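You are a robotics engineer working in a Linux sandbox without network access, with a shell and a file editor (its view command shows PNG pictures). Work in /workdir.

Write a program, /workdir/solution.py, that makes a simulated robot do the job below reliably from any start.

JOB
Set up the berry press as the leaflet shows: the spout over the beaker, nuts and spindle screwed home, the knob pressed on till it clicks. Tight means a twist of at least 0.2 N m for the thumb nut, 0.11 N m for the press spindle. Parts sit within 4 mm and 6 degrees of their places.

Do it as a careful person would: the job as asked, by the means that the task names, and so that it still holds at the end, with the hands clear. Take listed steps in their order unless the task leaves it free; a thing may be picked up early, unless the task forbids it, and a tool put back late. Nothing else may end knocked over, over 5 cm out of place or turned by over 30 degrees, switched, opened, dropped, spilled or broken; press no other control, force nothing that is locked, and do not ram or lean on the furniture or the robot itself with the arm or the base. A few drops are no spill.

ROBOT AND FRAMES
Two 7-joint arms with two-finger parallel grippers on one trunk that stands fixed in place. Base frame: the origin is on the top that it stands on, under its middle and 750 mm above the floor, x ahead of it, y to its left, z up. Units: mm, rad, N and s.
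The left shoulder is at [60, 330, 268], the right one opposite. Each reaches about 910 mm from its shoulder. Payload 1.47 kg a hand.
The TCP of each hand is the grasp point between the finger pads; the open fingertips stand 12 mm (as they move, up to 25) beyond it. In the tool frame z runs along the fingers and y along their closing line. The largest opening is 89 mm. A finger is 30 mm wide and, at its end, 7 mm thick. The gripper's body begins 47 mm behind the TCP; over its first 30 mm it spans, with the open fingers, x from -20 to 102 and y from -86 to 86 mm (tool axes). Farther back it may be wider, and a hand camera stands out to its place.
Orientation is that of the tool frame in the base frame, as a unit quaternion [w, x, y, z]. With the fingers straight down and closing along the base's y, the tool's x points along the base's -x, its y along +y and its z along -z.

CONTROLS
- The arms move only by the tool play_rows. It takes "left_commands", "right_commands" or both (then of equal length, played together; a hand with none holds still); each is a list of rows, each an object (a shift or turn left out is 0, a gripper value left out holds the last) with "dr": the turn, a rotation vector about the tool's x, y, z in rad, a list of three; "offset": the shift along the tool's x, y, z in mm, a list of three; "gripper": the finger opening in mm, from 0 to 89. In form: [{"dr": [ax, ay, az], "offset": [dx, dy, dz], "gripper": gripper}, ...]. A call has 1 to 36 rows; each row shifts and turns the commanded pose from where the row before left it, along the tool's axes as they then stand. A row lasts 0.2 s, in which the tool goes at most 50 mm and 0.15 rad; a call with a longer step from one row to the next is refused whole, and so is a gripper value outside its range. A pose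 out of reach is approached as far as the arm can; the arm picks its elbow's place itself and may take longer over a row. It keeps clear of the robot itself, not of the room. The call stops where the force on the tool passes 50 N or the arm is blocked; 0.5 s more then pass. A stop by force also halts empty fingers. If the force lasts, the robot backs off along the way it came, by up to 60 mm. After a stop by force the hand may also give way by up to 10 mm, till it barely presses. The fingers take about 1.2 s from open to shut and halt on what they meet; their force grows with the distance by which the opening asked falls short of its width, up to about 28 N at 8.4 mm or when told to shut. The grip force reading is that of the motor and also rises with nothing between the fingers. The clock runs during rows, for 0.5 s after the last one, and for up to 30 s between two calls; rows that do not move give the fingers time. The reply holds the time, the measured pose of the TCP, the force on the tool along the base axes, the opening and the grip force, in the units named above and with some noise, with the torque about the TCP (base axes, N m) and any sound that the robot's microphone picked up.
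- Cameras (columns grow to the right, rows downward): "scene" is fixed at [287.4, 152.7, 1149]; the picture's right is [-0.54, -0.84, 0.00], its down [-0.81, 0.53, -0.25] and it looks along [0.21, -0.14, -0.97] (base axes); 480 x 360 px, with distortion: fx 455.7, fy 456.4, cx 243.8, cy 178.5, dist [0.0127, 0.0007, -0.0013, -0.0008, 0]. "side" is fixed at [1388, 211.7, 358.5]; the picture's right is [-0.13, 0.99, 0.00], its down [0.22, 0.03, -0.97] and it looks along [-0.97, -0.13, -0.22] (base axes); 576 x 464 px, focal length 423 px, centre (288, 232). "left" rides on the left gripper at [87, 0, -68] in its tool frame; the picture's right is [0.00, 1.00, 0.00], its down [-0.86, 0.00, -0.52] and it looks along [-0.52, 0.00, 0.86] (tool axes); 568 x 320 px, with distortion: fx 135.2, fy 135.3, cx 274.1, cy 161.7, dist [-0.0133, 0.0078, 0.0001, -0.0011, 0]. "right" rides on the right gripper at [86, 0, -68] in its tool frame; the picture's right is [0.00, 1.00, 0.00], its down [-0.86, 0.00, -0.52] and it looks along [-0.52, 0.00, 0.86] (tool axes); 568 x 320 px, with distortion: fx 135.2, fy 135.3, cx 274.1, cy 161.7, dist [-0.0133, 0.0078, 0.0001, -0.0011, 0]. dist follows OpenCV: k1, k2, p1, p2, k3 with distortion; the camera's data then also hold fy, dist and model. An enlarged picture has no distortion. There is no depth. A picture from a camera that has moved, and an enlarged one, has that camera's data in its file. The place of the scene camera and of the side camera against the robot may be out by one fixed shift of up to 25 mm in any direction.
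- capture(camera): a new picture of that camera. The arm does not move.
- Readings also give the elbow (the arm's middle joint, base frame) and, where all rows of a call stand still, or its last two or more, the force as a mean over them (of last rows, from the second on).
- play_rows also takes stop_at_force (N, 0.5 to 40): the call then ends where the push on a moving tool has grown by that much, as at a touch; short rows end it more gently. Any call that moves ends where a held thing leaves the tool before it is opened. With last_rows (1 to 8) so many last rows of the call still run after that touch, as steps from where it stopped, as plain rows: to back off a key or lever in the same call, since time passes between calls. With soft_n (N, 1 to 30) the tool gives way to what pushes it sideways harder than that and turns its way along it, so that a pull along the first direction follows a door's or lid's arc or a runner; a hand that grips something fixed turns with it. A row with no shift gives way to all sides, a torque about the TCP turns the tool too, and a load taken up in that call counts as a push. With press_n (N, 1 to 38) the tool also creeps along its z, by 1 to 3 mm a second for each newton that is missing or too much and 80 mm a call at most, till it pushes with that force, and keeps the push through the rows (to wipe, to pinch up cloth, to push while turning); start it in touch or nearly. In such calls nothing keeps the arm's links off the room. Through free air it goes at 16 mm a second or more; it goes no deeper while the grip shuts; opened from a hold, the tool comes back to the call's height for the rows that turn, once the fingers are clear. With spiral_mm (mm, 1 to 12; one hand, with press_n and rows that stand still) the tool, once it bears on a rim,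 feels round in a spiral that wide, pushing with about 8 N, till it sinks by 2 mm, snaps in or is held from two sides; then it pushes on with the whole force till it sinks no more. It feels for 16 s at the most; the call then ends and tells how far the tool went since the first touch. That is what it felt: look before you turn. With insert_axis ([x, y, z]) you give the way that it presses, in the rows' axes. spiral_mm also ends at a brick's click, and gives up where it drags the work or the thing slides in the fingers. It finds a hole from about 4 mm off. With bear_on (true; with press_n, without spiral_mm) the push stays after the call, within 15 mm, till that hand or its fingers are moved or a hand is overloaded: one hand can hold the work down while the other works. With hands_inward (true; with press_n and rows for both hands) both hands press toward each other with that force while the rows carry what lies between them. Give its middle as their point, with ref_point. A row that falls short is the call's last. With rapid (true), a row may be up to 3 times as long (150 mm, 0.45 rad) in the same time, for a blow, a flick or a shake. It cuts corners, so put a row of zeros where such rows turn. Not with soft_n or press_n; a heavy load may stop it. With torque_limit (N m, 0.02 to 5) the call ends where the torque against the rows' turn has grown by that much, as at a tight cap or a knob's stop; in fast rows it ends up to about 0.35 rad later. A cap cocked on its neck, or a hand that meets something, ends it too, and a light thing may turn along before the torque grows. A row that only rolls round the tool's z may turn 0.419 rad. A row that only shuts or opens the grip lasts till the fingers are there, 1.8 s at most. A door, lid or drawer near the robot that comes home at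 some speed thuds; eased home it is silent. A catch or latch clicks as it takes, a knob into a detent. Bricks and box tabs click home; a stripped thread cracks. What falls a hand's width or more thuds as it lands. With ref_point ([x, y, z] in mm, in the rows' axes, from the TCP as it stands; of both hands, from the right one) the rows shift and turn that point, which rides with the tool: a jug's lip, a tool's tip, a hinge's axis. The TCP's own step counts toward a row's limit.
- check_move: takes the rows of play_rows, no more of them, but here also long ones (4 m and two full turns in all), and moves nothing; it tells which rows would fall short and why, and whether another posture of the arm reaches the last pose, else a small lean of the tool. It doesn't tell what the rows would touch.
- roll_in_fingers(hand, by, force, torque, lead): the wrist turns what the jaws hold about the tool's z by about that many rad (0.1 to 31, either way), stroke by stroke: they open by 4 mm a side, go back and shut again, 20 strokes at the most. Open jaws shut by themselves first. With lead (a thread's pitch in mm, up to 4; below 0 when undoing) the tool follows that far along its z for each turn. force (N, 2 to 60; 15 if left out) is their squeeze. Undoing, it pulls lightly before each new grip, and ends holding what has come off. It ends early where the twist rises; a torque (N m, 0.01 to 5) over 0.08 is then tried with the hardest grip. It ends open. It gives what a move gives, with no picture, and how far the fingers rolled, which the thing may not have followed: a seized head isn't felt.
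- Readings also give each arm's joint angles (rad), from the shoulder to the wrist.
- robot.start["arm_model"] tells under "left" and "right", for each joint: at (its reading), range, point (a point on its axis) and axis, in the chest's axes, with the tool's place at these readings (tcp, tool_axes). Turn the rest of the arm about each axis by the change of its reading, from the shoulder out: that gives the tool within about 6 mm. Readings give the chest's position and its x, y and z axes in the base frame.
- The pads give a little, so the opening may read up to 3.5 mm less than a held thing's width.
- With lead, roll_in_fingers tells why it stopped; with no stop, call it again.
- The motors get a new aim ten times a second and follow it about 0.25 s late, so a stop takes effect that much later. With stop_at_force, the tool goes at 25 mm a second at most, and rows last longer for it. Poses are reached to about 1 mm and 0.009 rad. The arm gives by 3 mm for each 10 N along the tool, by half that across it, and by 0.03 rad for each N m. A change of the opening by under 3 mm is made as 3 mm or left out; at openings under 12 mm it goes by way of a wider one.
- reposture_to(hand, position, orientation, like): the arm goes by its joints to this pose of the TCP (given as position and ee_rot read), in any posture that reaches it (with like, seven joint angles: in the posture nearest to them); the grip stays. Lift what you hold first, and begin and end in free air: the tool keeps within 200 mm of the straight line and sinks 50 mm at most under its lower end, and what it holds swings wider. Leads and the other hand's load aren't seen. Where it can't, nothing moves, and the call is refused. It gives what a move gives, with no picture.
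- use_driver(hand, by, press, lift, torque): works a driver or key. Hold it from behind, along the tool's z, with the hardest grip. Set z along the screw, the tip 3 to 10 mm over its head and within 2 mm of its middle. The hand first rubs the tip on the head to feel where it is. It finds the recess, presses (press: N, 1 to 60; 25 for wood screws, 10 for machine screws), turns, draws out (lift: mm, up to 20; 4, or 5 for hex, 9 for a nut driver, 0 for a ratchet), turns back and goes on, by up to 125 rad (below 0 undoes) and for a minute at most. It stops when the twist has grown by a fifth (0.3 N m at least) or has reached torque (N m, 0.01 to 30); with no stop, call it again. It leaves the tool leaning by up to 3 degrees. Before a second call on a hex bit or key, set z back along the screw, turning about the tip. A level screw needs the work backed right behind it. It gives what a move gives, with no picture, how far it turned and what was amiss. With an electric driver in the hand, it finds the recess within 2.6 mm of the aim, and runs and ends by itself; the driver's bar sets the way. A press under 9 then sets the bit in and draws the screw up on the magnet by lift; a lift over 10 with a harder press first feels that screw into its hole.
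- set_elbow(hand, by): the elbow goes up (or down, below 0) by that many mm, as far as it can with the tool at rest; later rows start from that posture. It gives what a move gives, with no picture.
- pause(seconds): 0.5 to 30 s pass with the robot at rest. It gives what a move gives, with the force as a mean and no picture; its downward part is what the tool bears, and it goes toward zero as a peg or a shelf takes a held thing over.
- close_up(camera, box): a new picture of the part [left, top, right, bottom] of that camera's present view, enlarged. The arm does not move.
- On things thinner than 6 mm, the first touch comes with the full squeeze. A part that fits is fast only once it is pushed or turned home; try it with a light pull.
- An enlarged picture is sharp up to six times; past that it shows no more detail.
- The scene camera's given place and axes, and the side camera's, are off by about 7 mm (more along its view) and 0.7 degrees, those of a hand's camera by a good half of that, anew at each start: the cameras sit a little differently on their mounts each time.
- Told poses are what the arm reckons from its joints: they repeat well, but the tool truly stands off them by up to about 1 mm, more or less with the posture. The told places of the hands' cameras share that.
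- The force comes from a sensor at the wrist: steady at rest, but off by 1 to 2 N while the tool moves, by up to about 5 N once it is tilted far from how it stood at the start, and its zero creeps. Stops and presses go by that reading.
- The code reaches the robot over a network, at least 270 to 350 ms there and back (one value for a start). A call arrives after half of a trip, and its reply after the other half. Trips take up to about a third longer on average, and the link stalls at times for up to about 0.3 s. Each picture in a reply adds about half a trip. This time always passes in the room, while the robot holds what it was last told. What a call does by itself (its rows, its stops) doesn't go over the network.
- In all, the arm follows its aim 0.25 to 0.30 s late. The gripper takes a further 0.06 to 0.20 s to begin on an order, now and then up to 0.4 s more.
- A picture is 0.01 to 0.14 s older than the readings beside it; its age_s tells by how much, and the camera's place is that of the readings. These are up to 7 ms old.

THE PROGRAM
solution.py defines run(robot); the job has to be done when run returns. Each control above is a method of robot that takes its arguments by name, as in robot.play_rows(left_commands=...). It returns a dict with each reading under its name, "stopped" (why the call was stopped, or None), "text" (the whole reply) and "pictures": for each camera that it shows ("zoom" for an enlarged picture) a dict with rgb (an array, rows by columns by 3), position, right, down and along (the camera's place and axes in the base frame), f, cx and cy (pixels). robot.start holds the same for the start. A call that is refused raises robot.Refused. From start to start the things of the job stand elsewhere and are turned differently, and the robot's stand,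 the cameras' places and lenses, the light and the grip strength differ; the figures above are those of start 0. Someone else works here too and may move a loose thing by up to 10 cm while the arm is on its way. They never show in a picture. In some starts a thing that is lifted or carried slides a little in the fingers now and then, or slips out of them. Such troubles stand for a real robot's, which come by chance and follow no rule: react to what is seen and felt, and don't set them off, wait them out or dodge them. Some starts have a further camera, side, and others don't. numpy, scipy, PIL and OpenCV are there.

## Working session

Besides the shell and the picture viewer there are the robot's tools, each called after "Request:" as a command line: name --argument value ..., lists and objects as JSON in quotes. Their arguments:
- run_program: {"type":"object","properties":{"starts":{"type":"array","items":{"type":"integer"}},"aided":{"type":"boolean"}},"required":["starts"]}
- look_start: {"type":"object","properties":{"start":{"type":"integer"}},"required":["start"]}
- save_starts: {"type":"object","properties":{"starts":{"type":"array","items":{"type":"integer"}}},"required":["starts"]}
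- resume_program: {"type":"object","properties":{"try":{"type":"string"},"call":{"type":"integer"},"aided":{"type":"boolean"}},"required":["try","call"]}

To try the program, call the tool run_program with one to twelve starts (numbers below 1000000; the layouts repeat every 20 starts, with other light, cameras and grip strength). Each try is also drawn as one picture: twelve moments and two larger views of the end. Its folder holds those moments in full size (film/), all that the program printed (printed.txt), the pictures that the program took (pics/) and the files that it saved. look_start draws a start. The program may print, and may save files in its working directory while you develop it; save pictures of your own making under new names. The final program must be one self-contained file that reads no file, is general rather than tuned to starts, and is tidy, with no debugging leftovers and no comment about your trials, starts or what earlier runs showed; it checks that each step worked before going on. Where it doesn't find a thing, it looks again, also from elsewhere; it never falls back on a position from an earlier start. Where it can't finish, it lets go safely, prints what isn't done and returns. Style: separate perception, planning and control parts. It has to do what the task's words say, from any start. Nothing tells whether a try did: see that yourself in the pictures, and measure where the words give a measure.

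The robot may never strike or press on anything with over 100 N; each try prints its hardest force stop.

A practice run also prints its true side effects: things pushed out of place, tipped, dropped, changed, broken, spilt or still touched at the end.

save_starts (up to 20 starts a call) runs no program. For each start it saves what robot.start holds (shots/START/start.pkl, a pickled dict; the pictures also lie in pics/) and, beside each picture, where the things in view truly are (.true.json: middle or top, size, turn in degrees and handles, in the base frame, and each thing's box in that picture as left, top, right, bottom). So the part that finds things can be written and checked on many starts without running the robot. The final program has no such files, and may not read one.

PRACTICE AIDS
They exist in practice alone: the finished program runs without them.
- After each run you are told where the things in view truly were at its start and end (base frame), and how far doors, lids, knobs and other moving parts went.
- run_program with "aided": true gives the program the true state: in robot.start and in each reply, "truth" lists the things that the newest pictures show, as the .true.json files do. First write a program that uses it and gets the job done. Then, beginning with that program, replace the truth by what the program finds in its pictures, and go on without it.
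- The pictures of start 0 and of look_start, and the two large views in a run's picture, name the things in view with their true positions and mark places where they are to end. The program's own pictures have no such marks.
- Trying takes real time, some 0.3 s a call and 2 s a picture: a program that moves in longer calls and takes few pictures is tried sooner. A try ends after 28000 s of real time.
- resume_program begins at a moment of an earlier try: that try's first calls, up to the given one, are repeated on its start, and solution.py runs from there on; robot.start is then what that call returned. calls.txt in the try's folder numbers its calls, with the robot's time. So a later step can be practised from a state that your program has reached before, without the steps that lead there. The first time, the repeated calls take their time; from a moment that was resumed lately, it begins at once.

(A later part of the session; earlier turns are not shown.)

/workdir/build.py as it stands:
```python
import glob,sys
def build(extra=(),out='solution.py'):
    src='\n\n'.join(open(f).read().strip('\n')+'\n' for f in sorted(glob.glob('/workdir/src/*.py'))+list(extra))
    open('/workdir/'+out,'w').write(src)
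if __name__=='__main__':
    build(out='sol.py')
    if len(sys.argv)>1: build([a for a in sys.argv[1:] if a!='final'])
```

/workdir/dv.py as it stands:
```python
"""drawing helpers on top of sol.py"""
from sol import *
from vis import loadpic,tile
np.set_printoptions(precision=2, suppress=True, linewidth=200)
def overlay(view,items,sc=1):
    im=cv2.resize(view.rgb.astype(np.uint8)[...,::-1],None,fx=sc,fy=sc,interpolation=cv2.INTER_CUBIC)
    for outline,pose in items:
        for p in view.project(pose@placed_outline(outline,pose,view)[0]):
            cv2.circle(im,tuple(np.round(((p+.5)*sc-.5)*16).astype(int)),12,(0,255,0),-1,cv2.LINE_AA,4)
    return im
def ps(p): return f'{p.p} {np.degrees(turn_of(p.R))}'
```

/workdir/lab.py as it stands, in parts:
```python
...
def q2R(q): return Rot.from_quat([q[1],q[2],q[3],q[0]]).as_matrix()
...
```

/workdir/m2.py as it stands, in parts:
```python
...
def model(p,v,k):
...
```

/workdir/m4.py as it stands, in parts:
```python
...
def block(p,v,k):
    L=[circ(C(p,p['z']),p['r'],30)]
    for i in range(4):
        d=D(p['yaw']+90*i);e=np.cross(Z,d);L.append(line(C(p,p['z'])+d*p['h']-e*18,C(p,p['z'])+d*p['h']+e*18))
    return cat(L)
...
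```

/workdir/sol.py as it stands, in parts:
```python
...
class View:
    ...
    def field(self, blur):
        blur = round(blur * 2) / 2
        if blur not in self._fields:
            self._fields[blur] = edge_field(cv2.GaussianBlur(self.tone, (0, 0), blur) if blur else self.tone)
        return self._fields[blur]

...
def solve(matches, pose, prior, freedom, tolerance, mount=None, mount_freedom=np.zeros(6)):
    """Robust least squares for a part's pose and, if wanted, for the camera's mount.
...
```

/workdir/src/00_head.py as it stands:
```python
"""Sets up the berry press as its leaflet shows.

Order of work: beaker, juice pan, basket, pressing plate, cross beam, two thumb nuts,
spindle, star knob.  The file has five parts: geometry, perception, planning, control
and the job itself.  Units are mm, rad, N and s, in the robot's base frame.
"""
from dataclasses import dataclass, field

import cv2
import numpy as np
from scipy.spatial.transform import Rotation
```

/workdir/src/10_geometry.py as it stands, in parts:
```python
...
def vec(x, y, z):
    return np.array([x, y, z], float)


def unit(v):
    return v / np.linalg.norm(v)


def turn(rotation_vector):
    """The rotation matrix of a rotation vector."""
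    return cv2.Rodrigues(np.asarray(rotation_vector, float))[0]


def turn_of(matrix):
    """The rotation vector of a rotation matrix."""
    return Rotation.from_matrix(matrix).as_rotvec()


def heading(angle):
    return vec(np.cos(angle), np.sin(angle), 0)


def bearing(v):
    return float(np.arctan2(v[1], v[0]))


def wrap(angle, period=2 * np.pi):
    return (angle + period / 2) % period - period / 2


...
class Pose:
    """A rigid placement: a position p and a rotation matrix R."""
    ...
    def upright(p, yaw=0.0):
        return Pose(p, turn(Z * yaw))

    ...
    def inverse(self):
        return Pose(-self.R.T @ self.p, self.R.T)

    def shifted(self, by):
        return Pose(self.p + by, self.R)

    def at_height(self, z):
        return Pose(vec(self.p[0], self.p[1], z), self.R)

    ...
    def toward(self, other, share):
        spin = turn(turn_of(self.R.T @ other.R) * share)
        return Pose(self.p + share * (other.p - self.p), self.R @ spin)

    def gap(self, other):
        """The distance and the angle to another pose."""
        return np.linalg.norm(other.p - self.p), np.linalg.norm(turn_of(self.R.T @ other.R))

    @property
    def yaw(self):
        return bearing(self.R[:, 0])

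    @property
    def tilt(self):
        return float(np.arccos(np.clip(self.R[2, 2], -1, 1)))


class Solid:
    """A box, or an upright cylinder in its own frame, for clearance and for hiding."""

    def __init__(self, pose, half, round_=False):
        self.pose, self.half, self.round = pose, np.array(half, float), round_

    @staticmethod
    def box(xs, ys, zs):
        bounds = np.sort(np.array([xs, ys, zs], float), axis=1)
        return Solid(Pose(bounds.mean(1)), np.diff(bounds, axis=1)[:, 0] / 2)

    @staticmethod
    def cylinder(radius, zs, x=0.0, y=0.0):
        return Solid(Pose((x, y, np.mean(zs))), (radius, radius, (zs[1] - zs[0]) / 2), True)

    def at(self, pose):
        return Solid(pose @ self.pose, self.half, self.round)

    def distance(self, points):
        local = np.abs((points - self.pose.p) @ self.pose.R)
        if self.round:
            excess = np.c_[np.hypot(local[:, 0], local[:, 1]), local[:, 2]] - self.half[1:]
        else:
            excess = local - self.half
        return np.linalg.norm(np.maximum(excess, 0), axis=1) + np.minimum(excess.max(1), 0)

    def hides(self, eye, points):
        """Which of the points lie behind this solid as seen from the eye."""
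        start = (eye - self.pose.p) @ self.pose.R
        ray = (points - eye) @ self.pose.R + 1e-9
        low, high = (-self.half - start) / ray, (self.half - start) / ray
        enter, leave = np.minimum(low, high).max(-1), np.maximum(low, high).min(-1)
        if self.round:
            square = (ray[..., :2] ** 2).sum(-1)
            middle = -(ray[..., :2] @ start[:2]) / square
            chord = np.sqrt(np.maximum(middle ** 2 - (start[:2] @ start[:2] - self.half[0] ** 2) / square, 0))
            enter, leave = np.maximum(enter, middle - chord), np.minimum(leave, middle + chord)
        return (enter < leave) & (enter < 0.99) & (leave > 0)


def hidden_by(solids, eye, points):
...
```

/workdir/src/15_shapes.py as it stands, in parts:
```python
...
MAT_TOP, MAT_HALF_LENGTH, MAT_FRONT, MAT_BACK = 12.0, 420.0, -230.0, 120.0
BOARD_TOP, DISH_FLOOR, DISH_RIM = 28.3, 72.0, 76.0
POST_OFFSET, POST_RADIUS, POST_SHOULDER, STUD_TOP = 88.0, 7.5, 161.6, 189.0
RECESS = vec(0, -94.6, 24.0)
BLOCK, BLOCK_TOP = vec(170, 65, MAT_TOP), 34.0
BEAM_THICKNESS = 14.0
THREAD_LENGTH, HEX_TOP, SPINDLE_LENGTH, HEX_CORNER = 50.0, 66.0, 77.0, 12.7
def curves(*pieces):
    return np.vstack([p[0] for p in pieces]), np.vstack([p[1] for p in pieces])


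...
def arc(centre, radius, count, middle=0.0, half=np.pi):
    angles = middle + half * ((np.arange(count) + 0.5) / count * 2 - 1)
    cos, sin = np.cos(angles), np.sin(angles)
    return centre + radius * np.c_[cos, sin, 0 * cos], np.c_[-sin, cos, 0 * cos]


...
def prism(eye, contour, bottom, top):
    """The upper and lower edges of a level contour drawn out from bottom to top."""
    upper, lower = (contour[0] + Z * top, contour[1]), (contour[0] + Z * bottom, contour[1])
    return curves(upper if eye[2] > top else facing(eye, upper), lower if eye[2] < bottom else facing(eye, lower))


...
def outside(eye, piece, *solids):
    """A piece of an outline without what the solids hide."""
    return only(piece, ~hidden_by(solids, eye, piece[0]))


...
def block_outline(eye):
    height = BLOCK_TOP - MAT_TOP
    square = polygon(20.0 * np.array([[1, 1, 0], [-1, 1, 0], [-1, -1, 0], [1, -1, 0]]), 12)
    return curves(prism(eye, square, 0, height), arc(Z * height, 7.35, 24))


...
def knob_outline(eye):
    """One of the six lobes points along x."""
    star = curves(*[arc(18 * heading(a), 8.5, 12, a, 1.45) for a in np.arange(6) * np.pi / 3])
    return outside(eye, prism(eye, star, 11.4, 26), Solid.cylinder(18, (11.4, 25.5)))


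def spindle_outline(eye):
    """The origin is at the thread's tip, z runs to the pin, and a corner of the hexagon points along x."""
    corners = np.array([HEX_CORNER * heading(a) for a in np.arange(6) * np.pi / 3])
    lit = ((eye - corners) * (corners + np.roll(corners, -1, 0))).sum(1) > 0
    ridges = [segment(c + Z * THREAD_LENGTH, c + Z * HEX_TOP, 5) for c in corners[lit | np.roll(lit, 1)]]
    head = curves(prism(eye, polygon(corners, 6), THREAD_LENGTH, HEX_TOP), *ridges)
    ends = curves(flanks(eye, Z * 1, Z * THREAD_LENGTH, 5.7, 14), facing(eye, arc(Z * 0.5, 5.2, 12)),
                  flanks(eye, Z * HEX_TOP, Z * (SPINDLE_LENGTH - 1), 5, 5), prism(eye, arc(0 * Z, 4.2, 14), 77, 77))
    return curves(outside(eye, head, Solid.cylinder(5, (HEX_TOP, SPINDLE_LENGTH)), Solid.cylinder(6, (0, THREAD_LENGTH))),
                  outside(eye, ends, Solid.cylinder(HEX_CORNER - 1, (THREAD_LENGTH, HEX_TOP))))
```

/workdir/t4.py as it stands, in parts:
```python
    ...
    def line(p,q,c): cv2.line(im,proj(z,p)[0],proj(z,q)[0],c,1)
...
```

```bash
cd /workdir && python3 - <<'EOF'
import pickle,numpy as np
from lab import q2R
np.set_printoptions(precision=2,suppress=True,linewidth=200)
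for i in range(20):
    s=pickle.load(open(f'shots/{i}/start.pkl','rb')); o=[]
    for h in ('left','right'):
        p=s['pictures'][h]; R=q2R(s[h+'_ee_rot'])
        o+= [R.T@(p['position']-s[h+'_position']),R.T@p['along']*1000,R.T@p['right']*1000] if h=='left' else [R.T@(p['position']-s[h+'_position'])]
    p=s['pictures']['left']
    print(i,*o,p['f'],p['cx'],p['cy'],p['rgb'].shape,p['dist']*1000)
EOF
cat runs/005_start0/solution.py; grep -n "grip" runs/005_start0/printed.txt | cut -c1-100 | head -20
```

```text
0 [ 86.   -0.6 -68.6] [-517.1    1.3  856. ] [  -1. 1000.   -2.] [ 86.76  -0.17 -68.77] 135.2 274.1 161.7 (320, 568, 3) [-13.3   7.8   0.1  -1.1   0. ]
1 [ 86.76  -0.54 -68.67] [-515.99    0.21  856.63] [  -0.9 1000.    -0.8] [ 86.76  -0.06 -68.87] 135.2 274.1 161.7 (320, 568, 3) [-13.3   7.8   0.1  -1.1   0. ]
2 [ 87.   -0.4 -68.6] [-517.8   -0.1  855.5] [  -0.4 1000.    -0.1] [ 86.66   0.13 -68.87] 135.2 274.1 161.7 (320, 568, 3) [-13.3   7.8   0.1  -1.1   0. ]
3 [ 86.7   0.  -68.6] [-516.7    0.3  856.2] [  -0.1 1000.    -0.3] [ 86.26   0.12 -68.57] 135.2 274.1 161.7 (320, 568, 3) [-13.3   7.8   0.1  -1.1   0. ]
4 [ 85.9   -0.17 -68.4 ] [-516.7     0.93  856.2 ] [  -0.3 1000.    -1.2] [ 86.5  -0.1 -68.4] 135.2 274.1 161.7 (320, 568, 3) [-13.3   7.8   0.1  -1.1   0. ]
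5 [ 86.7   0.3 -68.5] [-517.5    0.5  855.8] [   0.6 1000.    -0.2] [ 86.3   -0.17 -68.6 ] 135.2 274.1 161.7 (320, 568, 3) [-13.3   7.8   0.1  -1.1   0. ]
6 [ 86.1    0.17 -68.6 ] [-517.7    -0.64  855.6 ] [  -1.4 1000.    -0.1] [ 86.46  -0.61 -68.87] 135.2 274.1 161.7 (320, 568, 3) [-13.3   7.8   0.1  -1.1   0. ]
7 [ 86.4   0.6 -68.1] [-517.     0.5  856. ] [  -0.9 1000.    -1.1] [ 86.5   0.  -68.6] 135.2 274.1 161.7 (320, 568, 3) [-13.3   7.8   0.1  -1.1   0. ]
8 [ 86.7   0.3 -68.5] [-517.5    0.7  855.7] [   0.9 1000.    -0.2] [ 86.2  -0.1 -68.4] 135.2 274.1 161.7 (320, 568, 3) [-13.3   7.8   0.1  -1.1   0. ]
9 [ 86.6    0.77 -68.9 ] [-517.5    -0.34  855.7 ] [  -0.9 1000.    -0.2] [ 87.96  -0.14 -67.78] 135.2 274.1 161.7 (320, 568, 3) [-13.3   7.8   0.1  -1.1   0. ]
10 [ 86.84  -0.19 -68.43] [-516.41   -0.15  856.37] [   1.3  1000.02    0.91] [ 86.6   0.3 -69. ] 135.2 274.1 161.7 (320, 568, 3) [-13.3   7.8   0.1  -1.1   0. ]
11 [ 86.7    0.56 -68.2 ] [-519.4     0.93  854.5 ] [   1.2 1000.    -0.5] [ 86.36   0.1  -68.57] 135.2 274.1 161.7 (320, 568, 3) [-13.3   7.8   0.1  -1.1   0. ]
12 [ 86.7   0.3 -68.5] [-517.4    1.7  855.8] [   2.3 1000.    -0.6] [ 86.16  -0.07 -68.77] 135.2 274.1 161.7 (320, 568, 3) [-13.3   7.8   0.1  -1.1   0. ]
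13 [ 86.24   0.2  -68.33] [-516.81   -1.1   856.07] [  -2.  1000.     0.1] [ 86.76  -0.27 -68.77] 135.2 274.1 161.7 (320, 568, 3) [-13.3   7.8   0.1  -1.1   0. ]
14 [ 86.7  -0.4 -68.5] [-516.9    0.1  856.1] [   1.4 1000.     0.7] [ 86.5   0.1 -68.6] 135.2 274.1 161.7 (320, 568, 3) [-13.3   7.8   0.1  -1.1   0. ]
15 [ 86.2   0.3 -68.6] [-517.5    0.4  855.7] [  -0.4 1000.    -0.7] [ 86.16  -0.47 -68.77] 135.2 274.1 161.7 (320, 568, 3) [-13.3   7.8   0.1  -1.1   0. ]
16 [ 86.9  -0.5 -68.6] [-517.6   -1.4  855.7] [  -0.3 1000.     1.4] [ 86.7    0.35 -69.  ] 135.2 274.1 161.7 (320, 568, 3) [-13.3   7.8   0.1  -1.1   0. ]
17 [ 87.4  -0.2 -68.9] [-515.9    0.2  856.7] [   0.  1000.    -0.4] [ 86.42   0.06 -69.05] 135.2 274.1 161.7 (320, 568, 3) [-13.3   7.8   0.1  -1.1   0. ]
18 [ 86.3   0.8 -68.7] [-517.7   -0.3  855.6] [   0.2 1000.     0.4] [ 86.16  -0.07 -68.97] 135.2 274.1 161.7 (320, 568, 3) [-13.3   7.8   0.1  -1.1   0. ]
19 [ 86.9   0.2 -68.6] [-516.     1.   856.6] [   0.2 1000.    -1.1] [ 86.64   0.5  -68.53] 135.2 274.1 161.7 (320, 568, 3) [-13.3   7.8   0.1  -1.1   0. ]
import os,sys,time
sys.path.insert(0,'/workdir')
from lab import *
def run(robot):
    L=Lab(robot);A=arms(robot.start);h='left'
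    T={t['name']:t for t in robot.start['truth']}
    L.go(A,'right',[450,-520,380],down(-20))
    L.go(A,h,[450,300,380],down(-20))
    for az in (-45,45,-135):
        L.go(A,h,AX+Z*280-dirv(az)*20,down(az))
        L.zoom(h,AX+Z*70-VV*20,125)
        for sg in(-1,1): L.zoom(h,AX+U*sg*88+Z*175,25)
    p=AX+Z*260;R=down(-45)
    L.go(A,h,p,R)
    for i in range(4): L.move(h,p,R)
    for d in (.2,.4,.6,.8,1.,1.,1.,.5,0,0,0): L.move(h,p+[d,0,0],R)
    for i in range(4):
        r=L.play(h,[{'offset':[0,.25,0]}]); print(r[h+'_position'],r[h+'_ee_rot'])
    for i in range(3):
        r=L.play(h,[{},{}]); print(r[h+'_position'],r[h+'_ee_rot'])
    for d in (-20,20,-20,20): 
        L.move(h,p+[0,0,d],R,step=10); r=L.upd(robot.pause(seconds=.5)); print('  pause',r[h+'_position'],r[h+'_ee_rot'])
    B=AX+U*178+VV*55
    for name,P,rad in (('block',B+Z*30,45),('beam',[549,286,26],100),('plate',[686,177,35],55)):
        P=np.array(P,float)
        L.go(A,h,[P[0],P[1],260],down(-20))
        for az in (-100,-20,60):
            L.move(h,[P[0],P[1],P[2]+110],down(az))
            L.zoom(h,P,rad)
        L.move(h,[P[0],P[1],260])
    def pick(P,az,w0,w):
        P=np.array(P,float);R=down(az)
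        L.go(A,h,[P[0],P[1],300],R); L.move(h,P+Z*60,R,grip=w0); L.fine(h,P+Z*60,R,1)
        show(L.move(h,P,R,step=15),h); show(L.grip(h,w),h); L.zoom(h,P+Z*-15,75)
        show(L.move(h,P+Z*40,R,step=15),h); show(L.upd(robot.pause(seconds=1)),h); L.move(h,[P[0],P[1],300],R)
    def place(P,az,w0,name):
        P=np.array(P,float);R=down(az)
        L.go(A,h,[P[0],P[1],300],R); L.move(h,P+Z*12,R); L.fine(h,P+Z*12,R,2)
        L.zoom(h,P+Z*-15,75); L.zoom('side',P-Z*20,75); tr(L,name)
        show(L.move(h,P-Z*8,R,step=2,stop_at_force=5),h); L.zoom(h,P+Z*-15,75); tr(L,name)
        show(L.grip(h,w0),h); L.move(h,[P[0],P[1],300],R); L.zoom('side',P-Z*20,75); tr(L,name)
    pick([366,-248,12+18+tip(46)],-45,70,36); place(AX-VV*95+Z*(24+18+tip(46)),-45,62,'juice beaker')
    c=np.array([255.6,-63.6,0]); pick(c-VV*60+Z*(21+tip(5)),-135,24,0); place(AX+VV*60+Z*(72+9+tip(5)),45,20,'juice pan')
    pick(np.array([479,-131,0])+VV*42.1+Z*(55+tip(6)),-135,24,0); place(AX+VV*42.1+Z*(75+43+tip(6)),-135,20,'currant basket')
    pick([686,177,12+20+tip(22)],-45,50,0); place(AX+Z*(113+20+tip(22)),-45,36,'pressing plate')
66:  time_s: 107.6 | left_position: [365.5, -248.5, 54.3] | left_ee_rot: [0.0, 0.924, -0.383, 0.0] |
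67:grip 36 -> 44.7 22.0
68:  time_s: 109.5 | left_position: [365.1, -248.6, 54.1] | left_ee_rot: [-0.001, 0.924, -0.383, 0.0
70:  time_s: 111.3 | left_position: [366.2, -247.0, 92.5] | left_ee_rot: [0.0, 0.924, -0.383, -0.001
71:  time_s: 113.1 | left_position: [366.5, -247.5, 92.9] | left_ee_rot: [0.0, 0.924, -0.383, 0.0] |
81:  time_s: 124.4 | left_position: [463.8, 3.4, 65.8] | left_ee_rot: [0.0, 0.924, -0.383, 0.0] | le
83:grip 62 -> 62.1 0.0
84:  time_s: 126.5 | left_position: [463.8, 3.3, 65.7] | left_ee_rot: [0.0, 0.924, -0.383, 0.0] | le
92:  time_s: 135.7 | left_position: [297.8, -106.8, 45.5] | left_ee_rot: [-0.002, -0.383, 0.924, -0.
93:grip 0 -> 4.8 27.0
94:  time_s: 137.4 | left_position: [297.7, -106.7, 45.6] | left_ee_rot: [-0.003, -0.383, 0.924, -0.
96:  time_s: 139.2 | left_position: [297.0, -105.9, 86.3] | left_ee_rot: [0.002, -0.383, 0.924, -0.0
97:  time_s: 141.0 | left_position: [297.1, -106.0, 86.1] | left_ee_rot: [0.002, -0.383, 0.924, -0.0
107:  time_s: 154.4 | left_position: [354.1, 112.1, 105.8] | left_ee_rot: [0.0, 0.925, 0.38, 0.002] 
109:grip 20 -> 20.1 0.0
110:  time_s: 156.3 | left_position: [354.1, 112.1, 105.7] | left_ee_rot: [0.0, 0.925, 0.38, 0.001] 
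118:  time_s: 167.1 | left_position: [449.4, -101.2, 79.4] | left_ee_rot: [0.001, -0.384, 0.923, 0.0
119:grip 0 -> 5.1 26.5
120:  time_s: 168.7 | left_position: [449.2, -101.3, 79.1] | left_ee_rot: [0.001, -0.384, 0.923, 0.0
123:  time_s: 170.7 | left_position: [449.2, -101.1, 120.5] | left_ee_rot: [0.002, -0.38, 0.925, 0.0
```

```bash
cd /workdir && python3 - <<'EOF'
import re
p='src/10_geometry.py'; s=open(p).read()
a=s.index('class Solid:'); 
s=s[:a]+'''class Solid:
    """A box, or a cylinder along its own z with an optional bore, for clearance and for hiding."""

    def __init__(self, pose, half, bore=None):
        self.pose, self.half, self.bore = pose, np.array(half, float), bore

    @staticmethod
    def box(xs, ys, zs):
        bounds = np.sort(np.array([xs, ys, zs], float), axis=1)
        return Solid(Pose(bounds.mean(1)), np.diff(bounds, axis=1)[:, 0] / 2)

    @staticmethod
    def cylinder(radius, zs, x=0.0, y=0.0, bore=-np.inf):
        return Solid(Pose((x, y, np.mean(zs))), (radius, radius, (zs[1] - zs[0]) / 2), bore)

    def at(self, pose):
        return Solid(pose @ self.pose, self.half, self.bore)

    def distance(self, points):
        local = np.abs((points - self.pose.p) @ self.pose.R)
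        excess = local - self.half
        if self.bore is not None:
            radius = np.hypot(local[:, 0], local[:, 1])
            excess = np.c_[np.maximum(radius - self.half[0], self.bore - radius), excess[:, 2]]
        return np.linalg.norm(np.maximum(excess, 0), axis=1) + np.minimum(excess.max(1), 0)

    def gap(self, spheres):
        """The smallest gap to spheres, given as rows of x, y, z and radius."""
        return float((self.distance(spheres[:, :3]) - spheres[:, 3]).min())

    def hides(self, eye, points):
        """Which of the points lie behind this solid as seen from the eye."""
        start = (eye - self.pose.p) @ self.pose.R
        ray = (points - eye) @ self.pose.R + 1e-9
        low, high = (-self.half - start) / ray, (self.half - start) / ray
        enter = np.maximum(np.minimum(low, high).max(-1), 0)
        leave = np.minimum(np.maximum(low, high).min(-1), 0.99)
        if self.bore is None:
            return enter < leave
        square = (ray[:, :2] ** 2).sum(1)
        middle = -(ray[:, :2] @ start[:2]) / square
        miss = start[:2] @ start[:2] - square * middle ** 2
        outer, inner = (np.sqrt(np.maximum(r ** 2 - miss, 0) / square) for r in (self.half[0], max(self.bore, 0)))
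        enter, leave = np.maximum(enter, middle - outer), np.minimum(leave, middle + outer)
        return (enter < leave) & ((enter < middle - inner) | (leave > middle + inner))


def hidden_by(solids, eye, points):
    hidden = np.zeros(len(points), bool)
    for solid in solids:
        hidden |= solid.hides(eye, points)
    return hidden


def spheres_at(pose, spheres):
    return np.c_[pose @ spheres[:, :3], spheres[:, 3]]


def looking_down(azimuth, lean=0.0):
    """The tool's rotation with the fingers down and the camera toward the azimuth.

    A positive lean turns the fingers toward the camera's side, about their closing line.
    """
    return turn(Z * azimuth) @ np.diag([1.0, -1.0, -1.0]) @ turn(Y * lean)


def all_round(count):
    return np.arange(count) * 2 * np.pi / count
'''
s=s.replace('''    @property
    def yaw(self):''','''    def turned(self, angle):
        """Turned about its own z."""
        return Pose(self.p, self.R @ turn(Z * angle))

    @property
    def yaw(self):''')
open(p,'w').write(s)
p='src/15_shapes.py'; s=open(p).read()
s=s.replace("for a in np.arange(6) * np.pi / 3]","for a in all_round(6)]")
s=s.replace('''    return curves(outside(eye, head, Solid.cylinder(5, (HEX_TOP, SPINDLE_LENGTH)), Solid.cylinder(6, (0, THREAD_LENGTH))),
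                  outside(eye, ends, Solid.cylinder(HEX_CORNER - 1, (THREAD_LENGTH, HEX_TOP))))''','''    pin, thread = Solid.cylinder(5, (HEX_TOP, SPINDLE_LENGTH)), Solid.cylinder(6, (0, THREAD_LENGTH))
    return curves(outside(eye, head, pin, thread),
                  outside(eye, ends, Solid.cylinder(HEX_CORNER - 1, (THREAD_LENGTH, HEX_TOP))))''')
s=s.replace("prism(eye, arc(0 * Z, 4.2, 14), 77, 77))","\n                  prism(eye, arc(0 * Z, 4.2, 14), SPINDLE_LENGTH, SPINDLE_LENGTH))").replace(", 5, 5), \n",", 5, 5),\n")
open(p,'w').write(s)
EOF
cat > src/17_things.py <<'EOF'
# ======================================================================================
# Geometry: the hand, the parts and where they belong
# ======================================================================================

PAD_HALF_WIDTH = 15.0


def finger_reach(opening):
    """How far the fingertips stand beyond the TCP; they swing on 55 mm links."""
    return np.sqrt(55 ** 2 - (opening / 2 - 9) ** 2) - 30


def hand_solids(opening):
    """What hides things from the hand's own camera, in the tool frame."""
    tip, inner = finger_reach(opening) + 1, opening / 2 - 0.5
    solids = [Solid.box((-38, 38), (-52, 52), (-150, -46))]
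    for side in (-1, 1):
        solids += [Solid.box((-16, 16), (side * inner, side * (inner + 8.5)), (tip - 43, tip)),
                   Solid.box((-10, 10), (side * inner, side * (inner + 16)), (tip - 43, tip - 9)),
                   Solid.box((-19, 19), (side * inner, side * (inner + 22)), (-50, tip - 34)),
                   Solid.box((-14, 14), (0, side * (inner + 50)), (-70, tip - 50))]
    return solids


def hand_spheres(opening):
    """The room that the hand takes, in the tool frame."""
    tip, inner = finger_reach(opening), opening / 2
    spheres = [(92, 0, -87, 26), (60, 0, -115, 20), (-49, 0, -105, 25), (0, 0, -130, 42), (0, 0, -180, 46)]
    for side in (-1, 1):
        spheres += [(x, side * (inner + 3.5), tip - back, 3.5) for x in (-11.5, 0, 11.5) for back in (3.5, 14, 26, 38)]
        spheres += [(0, side * (inner + 7), tip - back, 8) for back in (16, 28)]
        spheres += [(0, side * (inner + 10), tip - 42, 15), (0, side * (inner / 2 + 36), -45, 17),
                    (0, side * (inner / 2 + 44), -62, 18), (0, side * 22, -80, 34)]
    return np.array(spheres, float)


@dataclass
class Grip:
    """A way to hold a part: the tool's pose and the pads' contact in the part's frame."""
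    pose: Pose
    contact: np.ndarray
    width: float
    opening: float
    cost: float


def grip_from_above(contact, floor, width, opening, azimuth=0.0, lean=0.0, cost=0.0):
    """floor is the height that the lowest corner of a finger goes down to."""
    R = looking_down(azimuth, np.radians(lean))
    tip_height = floor + PAD_HALF_WIDTH * abs(np.sin(np.radians(lean)))
    tip = contact + R[:, 2] * (tip_height - contact[2]) / R[2, 2]
    return Grip(Pose(tip - R[:, 2] * finger_reach(width), R), contact, width, opening, cost)


def grips_across(contact, floor, width, cost=0.0):
    """Grips from outside: straight or leaning, with a roomy or a tight opening."""
    return [grip_from_above(contact, floor, width, width + room, 0, lean, cost + abs(lean) / 12 + (room < 10))
            for lean in (0, 15, -15, 30, -30) for room in (15, 8)]


def grips_on_wall(radius, height, floor, angles):
    return [grip_from_above(radius * heading(a) + Z * height, floor, 5, 18, a + side * np.pi / 2)
            for a in angles for side in (-1, 1)]


def grips_on_lying(rest, contact, width):
    """Grips on a part that lies on its side, given in its own frame."""
    grips = [grip_from_above(rest @ contact, 1.5, width, width + 11, 0, lean, cost)
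             for lean, cost in ((-15, 0), (-8, 0.5), (-22, 0.5), (0, 1.5), (-30, 2), (15, 3), (30, 4))]
    return [replace(grip, pose=rest.inverse() @ grip.pose, contact=contact) for grip in grips]


@dataclass(eq=False)
class Kind:
    """What is known of a thing.  Its frame stands at its foot, with z along its axis.

    symmetry tells in how many turns about z it looks the same, 0 for a round thing.
    rests are the ways it can lie, each a pose over an upright frame on the mat, with the
    height of the edges that it then shows best from above.
    """
    name: str
    outline: Callable
    solids: list
    symmetry: int = 1
    grips: list = field(default_factory=list)
    rests: list = field(default_factory=list)

    @property
    def turns(self):
        return all_round(self.symmetry or 24)


UPRIGHT = Pose()
LYING = Pose((-38.3, 0, 5.97), turn(Y * np.radians(84.5)))

STAND = Kind("stand", stand_outline, [
    Solid.box((-112, 112), (-127, 77), (MAT_TOP, BOARD_TOP)), Solid.cylinder(40, (BOARD_TOP, 62)),
    Solid.cylinder(67, (62, DISH_FLOOR)), Solid.cylinder(67, (DISH_FLOOR, DISH_RIM), bore=63),
    *[Solid.cylinder(radius, (BOARD_TOP, top), x) for x in (-POST_OFFSET, POST_OFFSET)
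      for radius, top in ((14, 36.5), (POST_RADIUS, POST_SHOULDER), (4, STUD_TOP))]])
BLOCK = Kind("block", block_outline, [Solid.box((-20, 20), (-20, 20), (0, BLOCK_HEIGHT))], 4)
BEAKER = Kind("beaker", beaker_outline, [Solid.cylinder(23, (0, 40), bore=20)], 0,
              grips_across(Z * 30, 16, 45), [(UPRIGHT, 40)])
PAN = Kind("pan", pan_outline,
           [Solid.cylinder(62, (0, 24), bore=59), Solid.cylinder(62, (0, 3)), Solid.box((-5, 5), (-92, -62), (3, 13))],
           1, grips_on_wall(59.6, 17, 10, np.radians(np.arange(-60, 241, 15))), [(UPRIGHT, 24)])
BASKET = Kind("basket", basket_outline, [Solid.cylinder(45, (0, 60), bore=42), Solid.cylinder(45, (0, 42))], 0,
              grips_on_wall(42.1, 52, 45.5, [0]), [(UPRIGHT, 60)])
PLATE = Kind("plate", plate_outline, [Solid.cylinder(40.5, (0, 5)), Solid.cylinder(11, (5, 35.7))], 0,
             grips_across(Z * 26, 14, 21.6), [(UPRIGHT, 5)])
BEAM = Kind("beam", beam_outline,
            [Solid.box((-101, 101), (-13, 13), (0, BEAM_THICKNESS)), Solid.cylinder(20, (0, BEAM_THICKNESS))], 2,
            grips_across(Z * 7, 1.5, 39.3) + grips_across(vec(-50, 0, 7), 1.5, 25.6, 3)
            + grips_across(vec(50, 0, 7), 1.5, 25.6, 3), [(UPRIGHT, BEAM_THICKNESS)])
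NUT = Kind("thumb nut", nut_outline, [Solid.cylinder(14, (0, 16))], 0, grips_across(Z * 10.5, 3, 26.8), [(UPRIGHT, 16)])
SPINDLE = Kind("spindle", spindle_outline,
               [Solid.cylinder(6, (0, SPINDLE_LENGTH)), Solid.cylinder(HEX_CORNER, (THREAD_LENGTH, HEX_TOP))], 6,
               grips_on_lying(LYING, Z * 58, 24.9), [(LYING, 11)])
KNOB = Kind("knob", knob_outline, [Solid.cylinder(26, (0, 26))], 6, grips_across(Z * 19, 10, 51.9), [(UPRIGHT, 26)])
SPINDLE_TOP_GRIPS = [grip_from_above(Z * 58, 48, 21.6, 40, np.pi / 2)]

MAT = Solid.box((-MAT_HALF_LENGTH - 100, MAT_HALF_LENGTH + 100), (MAT_FRONT - 100, MAT_BACK + 100), (-20, MAT_TOP))
BEHIND_THE_MAT = [Solid(Pose((10, 222, 132), turn(X * -0.53)), (240, 3, 154)),  # the leaflet
                  Solid.box((250, 600), (150, 500), (0, 200))]


@dataclass(eq=False)
class Thing:
    """A thing in the room; pose is None while its place isn't known."""
    kind: Kind
    pose: Pose = None

    @property
    def solids(self):
        return [] if self.pose is None else [solid.at(self.pose) for solid in self.kind.solids]


@dataclass(eq=False)
class Seat:
    """Where a part is to be set down, in the frame of the thing that takes it.

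    entry is the height above that place at which the two may first touch.  turns are the
    part's turns about its z that will do.
    """
    base: Thing
    place: Pose
    entry: float
    turns: np.ndarray = field(default_factory=lambda: all_round(24))

    @property
    def pose(self):
        return self.base.pose @ self.place

    def nearest(self, pose):
        """The seated pose that is turned most like the given one."""
        spin = (self.pose.inverse() @ pose).yaw
        return self.pose.turned(spin if len(self.turns) > 2 else min(self.turns, key=lambda a: abs(wrap(a - spin))))


class Workplace:
    """All that is known of the things on the table."""

    def __init__(self):
        self.stand, self.block = Thing(STAND), Thing(BLOCK)
        self.parts = [Thing(kind) for kind in (PAN, BASKET, PLATE, BEAM, KNOB, SPINDLE, NUT, NUT, BEAKER)]
        self.robot_solids = []

    def all_of(self, kind):
        return [part for part in self.parts if part.kind is kind]

    def solids(self, *without):
        things = [self.stand, self.block, *self.parts]
        return [solid for thing in things if thing not in without for solid in thing.solids]

    def obstacles(self, *without):
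        return self.solids(*without) + self.robot_solids + [solid.at(self.stand.pose) for solid in BEHIND_THE_MAT]
EOF
python3 - <<'EOF'
p='/workdir/src/15_shapes.py'; s=open(p).read()
s=s.replace("BLOCK, BLOCK_TOP = vec(170, 65, MAT_TOP), 34.0","BLOCK_PLACE, BLOCK_HEIGHT = vec(170, 65, MAT_TOP), 22.0")
s=s.replace("    height = BLOCK_TOP - MAT_TOP\n","").replace("prism(eye, square, 0, height), arc(Z * height, 7.35, 24)","prism(eye, square, 0, BLOCK_HEIGHT), arc(Z * BLOCK_HEIGHT, 7.35, 24)")
open(p,'w').write(s)
p='/workdir/src/00_head.py'; s=open(p).read()
s=s.replace("from dataclasses import dataclass, field\n","import copy\nfrom dataclasses import dataclass, field, replace\nfrom typing import Callable\n")
open(p,'w').write(s)
EOF
cat > src/30_plan.py <<'EOF'
# ======================================================================================
# Planning: which grip, and in which posture
# ======================================================================================

TRAVEL_HEIGHT = 330.0
STRAIGHT_RISE = 90.0
WRIST_LIMIT = 2.95


class Arm:
    """The kinematics of one arm, and the room that its links take."""

    def __init__(self, model, chest):
        self.given = np.array(model["at"], float)
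        self.limits = np.array(model["range"], float)
        self.points = chest @ model["point"]
        self.axes = np.array([unit(chest.R @ axis) for axis in np.array(model["axis"], float)])
        self.tool = chest @ Pose(model["tcp"], np.array(model["tool_axes"], float).T)
        self.shoulder = self.points[0]
        self.sense = np.sign(self.axes[0][2])
        self.span = np.linalg.norm(self.points[3] - self.shoulder) + np.linalg.norm(self.points[5] - self.points[3])

    def forward(self, joints):
        """The tool's pose, and a point and the axis of each joint."""
        moved, points, axes = Pose(), [], []
        for point, axis, angle in zip(self.points, self.axes, joints - self.given):
            points.append(moved @ point)
            axes.append(moved.R @ axis)
            R = turn(axis * angle)
            moved = moved @ Pose(point - R @ point, R)
        return moved @ self.tool, np.array(points), np.array(axes)

    def posture(self, pose):
        """The joint angles with the elbow up that reach a pose with some room to spare, or None."""
        wrist = pose.p - 270 * pose.R[:, 2]
        if np.linalg.norm(wrist - self.shoulder) > self.span + 80:
            return None
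        out = bearing(wrist - self.shoulder)
        roll = wrap(out - bearing(np.cross(Z, pose.R[:, 1])))
        joints = np.array([self.sense * out, 0.3, 0, 1.3, 0, 1.4, self.sense * roll])
        for _ in range(30):
            tool, points, axes = self.forward(joints)
            error = np.r_[(pose.p - tool.p) / 300, turn_of(pose.R @ tool.R.T), -0.3 * joints[2]]
            if np.abs(error).max() < 5e-4:
                joints[6] = wrap(joints[6])
                stretch = np.linalg.norm(points[5] - self.shoulder)
                return joints if abs(joints[6]) < WRIST_LIMIT and stretch < self.span - 6 and joints[3] > 0.4 else None
            J = np.vstack([np.cross(axes, tool.p - points).T / 300, axes.T, 0.3 * np.eye(7)[2]])
            step = J.T @ np.linalg.solve(J @ J.T + 1e-4 * np.eye(7), error)
            joints = joints + step * min(1, 0.5 / np.abs(step).max())
            joints[:6] = np.clip(joints[:6], self.limits[:6, 0] + 0.1, self.limits[:6, 1] - 0.1)
        return None

    def spheres(self, joints):
        """The upper arm bulges to its right near the shoulder; the elbow and the wrist bulge to the left."""
        _, points, axes = self.forward(joints)
        along = unit(points[2] - points[1])
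        centres = [points[1] + s * along - side * axes[1] for s, side in ((0, 95), (55, 95), (105, 95), (105, 40))]
        centres += [points[1] + s * along for s in (160, 225, 290)]
        centres += [points[3] + share * (points[5] - points[3]) for share in np.linspace(0, 1, 6)]
        centres += [points[3] + 60 * axes[3], points[5] + 60 * axes[5], points[6]]
        return np.c_[centres, np.full(len(centres), 50.0)]


@dataclass
class Visit:
    """A pose near the table, with the pose at travel height from which the arm goes down to it."""
    pose: Pose
    hover: Pose
    joints: np.ndarray
    cost: float


@dataclass
class Transfer:
    grip: Grip
    pick: Visit
    place: Visit
    cost: float


class Planner:
    def __init__(self, arm, workplace):
        self.arm, self.workplace = arm, workplace

    def hover(self, pose):
        """A pose at travel height over the given one, drawn in toward the shoulder as far as need be."""
        inward = heading(bearing(self.arm.shoulder - pose.p))
        for pull in range(0, 200, 25):
            hover = pose.at_height(max(TRAVEL_HEIGHT, pose.p[2])).shifted(pull * inward)
            joints = self.arm.posture(hover)
            if joints is not None:
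                return hover, joints
        return None, None

    def crowding(self, pose, opening, obstacles):
        """The cost of the hand's nearness to things on its way straight down to a pose."""
        hand = spheres_at(pose, hand_spheres(opening))
        if MAT.at(self.workplace.stand.pose).gap(hand) < 0.5:
            return np.inf
        swept = np.vstack([hand + [0, 0, rise, 0] for rise in (0, 15, 35, 60, STRAIGHT_RISE, 140)])
        gaps = np.array([solid.gap(swept) for solid in obstacles])
        return 4 * np.exp(-gaps / 7).sum() if gaps.min() > 1 else np.inf

    def visit(self, pose, cost, obstacles):
        """Adds the cost of the arm's posture; None where the arm can't go there."""
        postures = [self.arm.posture(pose.shifted(Z * rise)) for rise in (0, STRAIGHT_RISE)]
        if any(joints is None for joints in postures):
            return None
        hover, joints = self.hover(pose)
        if hover is None or abs(joints[6] - postures[0][6]) > 1.5:
            return None
        links = np.vstack([self.arm.spheres(q) for q in (*postures, joints)])
        gaps = np.array([solid.gap(links) for solid in obstacles])
        if gaps.min() < -15:
            return None
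        stretch = np.exp((0.7 - min(q[3] for q in postures)) / 0.12)
        return Visit(pose, hover, joints, cost + np.exp(-gaps / 8).sum() + stretch + 0.08 * postures[0][6] ** 2)

    def best_visit(self, poses, opening, obstacles, extra=lambda pose: 0.0):
        costs = [self.crowding(pose, opening, obstacles) for pose in poses]
        ranked = [(cost + extra(pose), pose) for cost, pose in zip(costs, poses) if cost < np.inf]
        best = None
        for cost, pose in sorted(ranked, key=lambda entry: entry[0]):
            if best is not None and cost >= best.cost:
                break
            visit = self.visit(pose, cost, obstacles)
            if visit is not None and (best is None or visit.cost < best.cost):
                best = visit
        return best

    def best_pick(self, part, grip):
        solids = self.workplace.solids(part)

        def blindness(pose):
            eye = pose @ vec(87, 0, -68) + Z * 35
            points = part.pose @ part.kind.outline(part.pose.inverse() @ eye)[0][::4]
            return 4 * hidden_by(solids, eye, points).mean()

        poses = [part.pose.turned(angle) @ grip.pose for angle in part.kind.turns]
        poses = [pose for pose in poses if pose.R[2, 2] < -0.75 and abs(pose.R[2, 1]) < 0.3]
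        return self.best_visit(poses, grip.opening, self.workplace.obstacles(part), blindness)

    def best_place(self, part, grip, seat):
        poses = [seat.pose.turned(angle) @ grip.pose for angle in seat.turns]
        return self.best_visit(poses, grip.opening, self.workplace.obstacles(part))

    def transfer(self, part, seat, grips):
        """The cheapest way to take a part from where it lies to a seat, or None."""
        best = None
        for grip in sorted(grips, key=lambda grip: grip.cost):
            if best is not None and grip.cost + best.place.cost * 0.5 >= best.cost:
                break
            place = self.best_place(part, grip, seat)
            pick = place and self.best_pick(part, grip)
            if pick and (best is None or grip.cost + pick.cost + place.cost < best.cost):
                best = Transfer(grip, pick, place, grip.cost + pick.cost + place.cost)
        return best
EOF
cat > tp.py <<'EOF'
from dv import *
import pickle,json,time,sys
NAMES={'juice beaker':BEAKER,'juice pan':PAN,'currant basket':BASKET,'pressing plate':PLATE,'cross beam':BEAM,'thumb nut':NUT,'press spindle':SPINDLE,'star knob':KNOB}
def true_pose(t):
    k=NAMES[t['name']]; c=np.array(t['centre'])*[1,1,0]+Z*12; y=np.radians(t['yaw'])
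    if k is SPINDLE: return Pose.upright(c,y-np.pi/2)@LYING
    if k is PAN: return Pose.upright(c-15*heading(y-np.pi/2),y)
    return Pose.upright(c,y)
def layout(i):
    T={}
    for c in ('scene','left','right','side'):
        for k in json.load(open(f'shots/{i%20}/pics/000_{c}.true.json'))['things']:
            if k['name'] in NAMES: T[(k['name'],tuple(k['centre']))]=k
    W=Workplace(); W.stand.pose=Pose.upright(vec(396.3,70.7,0)+(vec(35,35,0) if i%20==8 else 0),np.pi/4); W.block.pose=W.stand.pose@Pose(BLOCK_PLACE)
    for t in T.values():
        [p for p in W.all_of(NAMES[t['name']]) if p.pose is None][0].pose=true_pose(t)
    return W
def setup(i):
    s=pickle.load(open(f'shots/{i}/start.pkl','rb')); W=layout(i)
    chest=Pose(s['chest position'],np.array(s['chest axes']).T)
    A=Arm(s['arm_model']['left'],chest); B=Arm(s['arm_model']['right'],chest)
    q=B.posture(Pose((330,-560,420),looking_down(-.7)))
    W.robot_solids=[Solid.cylinder(r,(z-r,z+r),x,y) for x,y,z,r in B.spheres(q)[:5]]+[Solid.cylinder(63,(0,320),60,-330),Solid.cylinder(35,(0,1200),25,0),Solid.cylinder(60,(0,120),25,0)]
    return W,Planner(A,W)
def steps(W):
    g=lambda k,n=0: W.all_of(k)[n]
    return [(g(BEAKER),Seat(W.stand,Pose(RECESS),4.3),None),(g(PAN),Seat(W.stand,Pose(Z*72),4,[0]),None),(g(BASKET),Seat(g(PAN),Pose(Z*4),6),None),
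      (g(PLATE),Seat(g(BASKET),Pose(Z*42),18),None),(g(BEAM),Seat(W.stand,Pose(Z*161.6),27.4,[0,np.pi]),None),
      (g(NUT),Seat(W.stand,Pose((88,0,176)),13),None),(g(NUT,1),Seat(W.stand,Pose((-88,0,176)),13),None),
      (g(SPINDLE),Seat(W.block,Pose(),22),None),(g(SPINDLE),Seat(W.stand,Pose(Z*155.5),20),SPINDLE_TOP_GRIPS),(g(KNOB),Seat(W.stand,Pose(Z*223),10),None)]
if __name__=='__main__':
  for i in map(int,sys.argv[1:]):
    W,P=setup(i); out=[]; t=time.time()
    for part,seat,grips in steps(W):
        if part.pose is None: out.append('?'); continue
        r=P.transfer(part,seat,grips or part.kind.grips)
        if r is None: out.append(f'{part.kind.name[-4:]} NONE'); part.pose=seat.pose; continue
        out.append(f'{part.kind.name[-4:]} {r.grip.cost:.1f}+{r.pick.cost:.1f}+{r.place.cost:.1f}')
        part.pose=r.place.pose@r.grip.pose.inverse()
    print(i,' | '.join(out),'%.1fs'%(time.time()-t),flush=True)
EOF
python3 build.py; python3 tp.py 0 1 2 3 4 5 6 7 8 9 > tmp/p1.txt & python3 tp.py 10 11 12 13 14 15 16 17 18 19 >tmp/p2.txt; wait; cat tmp/p1.txt tmp/p2.txt
```

```text
0 aker 0.0+0.0+1.1 | pan 0.0+0.1+3.0 | sket 0.0+0.0+0.2 | late 0.0+0.5+1.2 | beam 0.0+0.6+0.4 |  nut 0.0+0.2+1.5 |  nut 0.0+1.0+1.6 | ndle 0.5+4.5+1.8 | ndle 0.0+0.9+0.1 | knob 0.0+0.1+0.2 4.6s
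1 aker 0.0+0.0+1.1 | pan 0.0+0.0+3.0 | sket 0.0+0.0+0.2 | late 2.5+1.1+1.0 | beam 3.0+0.8+0.4 |  nut 1.2+5.9+1.4 |  nut 0.0+1.5+1.6 | ndle NONE | ndle 0.0+0.8+0.1 | knob 0.0+0.2+0.2 6.8s
2 aker 0.0+0.0+1.1 | pan 0.0+0.0+3.0 | sket 0.0+0.0+0.2 | late 1.2+0.4+1.1 | beam 0.0+1.2+0.4 |  nut 0.0+0.6+1.5 |  nut 0.0+1.4+1.6 | ndle 0.5+1.5+1.8 | ndle 0.0+0.9+0.1 | knob 0.0+0.8+0.2 4.7s
3 aker 0.0+0.0+1.1 | pan 0.0+0.1+3.0 | sket 0.0+0.0+0.2 | late 0.0+0.2+1.2 | beam 2.5+1.3+0.4 |  nut 0.0+0.6+1.5 |  nut 0.0+0.3+1.6 | ndle NONE | ndle 0.0+0.8+0.1 | knob 0.0+0.0+0.2 3.1s
4 aker 0.0+0.0+1.1 | pan 0.0+0.5+3.0 | sket 0.0+0.0+0.2 | late 0.0+0.1+1.2 | beam 0.0+1.2+0.4 |  nut 0.0+0.0+1.5 |  nut 0.0+1.1+1.6 | ndle 0.5+2.4+1.8 | ndle 0.0+0.9+0.1 | knob 0.0+1.1+0.2 3.7s
5 aker 1.2+0.2+1.0 | pan 0.0+0.1+3.0 | sket 0.0+0.0+0.2 | late 1.2+1.7+1.1 | beam 3.0+0.9+0.4 |  nut 0.0+0.0+1.5 |  nut 0.0+1.1+1.6 | ndle NONE | ndle 0.0+0.8+0.1 | knob 0.0+0.1+0.2 6.6s
6 aker 0.0+0.0+1.1 | pan 0.0+0.1+3.0 | sket 0.0+0.0+0.2 | late 1.2+0.8+1.1 | beam 0.0+0.6+0.4 |  nut 0.0+0.2+1.5 |  nut 0.0+0.9+1.6 | ndle 0.5+0.9+1.8 | ndle 0.0+0.9+0.1 | knob 0.0+1.5+0.2 4.9s
7 aker 0.0+0.0+1.1 | pan 0.0+0.3+3.9 | sket 0.0+0.0+0.2 | late 2.5+0.8+1.0 | beam 1.2+0.4+0.3 |  nut 0.0+1.2+1.5 |  nut 0.0+0.6+1.6 | ndle 0.5+0.3+1.8 | ndle 0.0+0.9+0.1 | knob 0.0+0.6+0.2 5.2s
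8 aker 0.0+0.1+1.1 | pan 0.0+0.1+3.1 | sket 0.0+0.0+0.2 | late 1.2+0.9+1.1 | beam 1.2+0.6+0.3 |  nut 0.0+0.1+1.5 |  nut 0.0+1.2+1.6 | ndle NONE | ndle 0.0+0.9+0.1 | knob 0.0+0.1+0.2 5.1s
9 aker 0.0+0.1+1.1 | pan 0.0+0.1+3.0 | sket 0.0+0.0+0.2 | late 0.0+1.2+1.2 | beam 0.0+0.8+0.4 |  nut 1.2+0.3+1.5 |  nut 0.0+0.2+1.6 | ndle 0.5+0.2+1.8 | ndle 0.0+0.9+0.1 | knob 0.0+1.4+0.2 5.1s
10 aker 0.0+0.6+1.1 | pan 0.0+0.1+3.0 | sket 0.0+0.0+0.2 | late 1.2+1.2+1.1 | beam 0.0+0.8+0.4 |  nut 0.0+0.1+1.5 |  nut 0.0+0.1+1.6 | ndle 0.5+0.5+1.8 | ndle 0.0+0.9+0.1 | knob 0.0+0.0+0.2 4.5s
11 aker 0.0+0.1+1.1 | pan 0.0+0.1+3.0 | sket 0.0+0.1+0.2 | late 1.2+1.3+1.1 | beam 5.5+1.6+0.5 |  nut 0.0+0.2+1.5 |  nut 0.0+0.4+1.6 | ndle 0.5+0.7+1.8 | ndle 0.0+0.9+0.1 | knob 0.0+1.1+0.2 7.2s
12 aker 0.0+0.0+1.1 | pan 0.0+0.0+3.0 | sket 0.0+0.0+0.2 | late 1.2+0.7+1.1 | beam 0.0+0.6+0.4 |  nut 0.0+0.9+1.5 |  nut 0.0+0.0+1.6 | ndle NONE | ndle 0.0+0.8+0.1 | knob 0.0+0.5+0.2 6.9s
13 aker 0.0+0.0+1.1 | pan 0.0+0.3+3.0 | sket 0.0+0.0+0.2 | late 0.0+1.3+1.2 | beam 0.0+0.8+0.4 |  nut 0.0+0.0+1.5 |  nut 0.0+0.3+1.6 | ndle 0.5+4.2+1.8 | ndle 0.0+0.9+0.1 | knob 0.0+0.1+0.2 5.2s
14 aker 0.0+0.2+1.1 | pan 0.0+0.0+3.0 | sket 0.0+0.0+0.2 | late 1.2+1.5+1.1 | beam 0.0+0.2+0.4 |  nut 0.0+0.8+1.5 |  nut 0.0+1.0+1.6 | ndle 0.0+8.4+5.7 | ndle 0.0+1.2+0.1 | knob 0.0+0.0+0.2 8.0s
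15 aker 0.0+0.2+1.1 | pan 0.0+0.1+3.0 | sket 0.0+0.1+0.2 | late 1.2+0.5+1.1 | beam 0.0+0.4+0.4 |  nut 0.0+1.1+1.5 |  nut 0.0+0.6+1.6 | ndle NONE | ndle 0.0+0.8+0.1 | knob 0.0+0.3+0.2 8.9s
16 aker 0.0+0.0+1.1 | pan 0.0+0.1+3.0 | sket 0.0+0.0+0.2 | late 1.2+0.8+1.1 | beam 0.0+0.6+0.4 |  nut 0.0+0.2+1.5 |  nut 0.0+0.6+1.6 | ndle 2.0+4.1+1.4 | ndle 0.0+0.9+0.1 | knob 0.0+0.0+0.2 6.3s
17 aker 0.0+0.2+1.1 | pan 0.0+0.1+3.0 | sket 0.0+0.0+0.2 | late 1.2+1.0+1.1 | beam 1.2+0.6+0.3 |  nut 0.0+0.9+1.5 |  nut 0.0+0.2+1.6 | ndle NONE | ndle 0.0+0.8+0.1 | knob 0.0+0.1+0.2 6.9s
18 aker 0.0+0.1+1.1 | pan 0.0+0.1+3.0 | sket 0.0+0.0+0.2 | late 2.5+0.4+1.0 | beam 0.0+1.2+0.4 |  nut 0.0+0.2+1.5 |  nut 0.0+1.7+1.6 | ndle NONE | ndle 0.0+0.8+0.1 | knob 0.0+0.0+0.2 4.5s
19 aker 0.0+0.1+1.1 | pan 0.0+0.1+3.0 | sket 0.0+0.1+0.2 | late 0.0+0.1+1.2 | beam 0.0+0.3+0.4 |  nut 0.0+1.4+1.5 |  nut 0.0+0.0+1.6 | ndle 0.5+0.7+1.8 | ndle 0.0+0.9+0.1 | knob 0.0+1.1+0.2 3.2s
```

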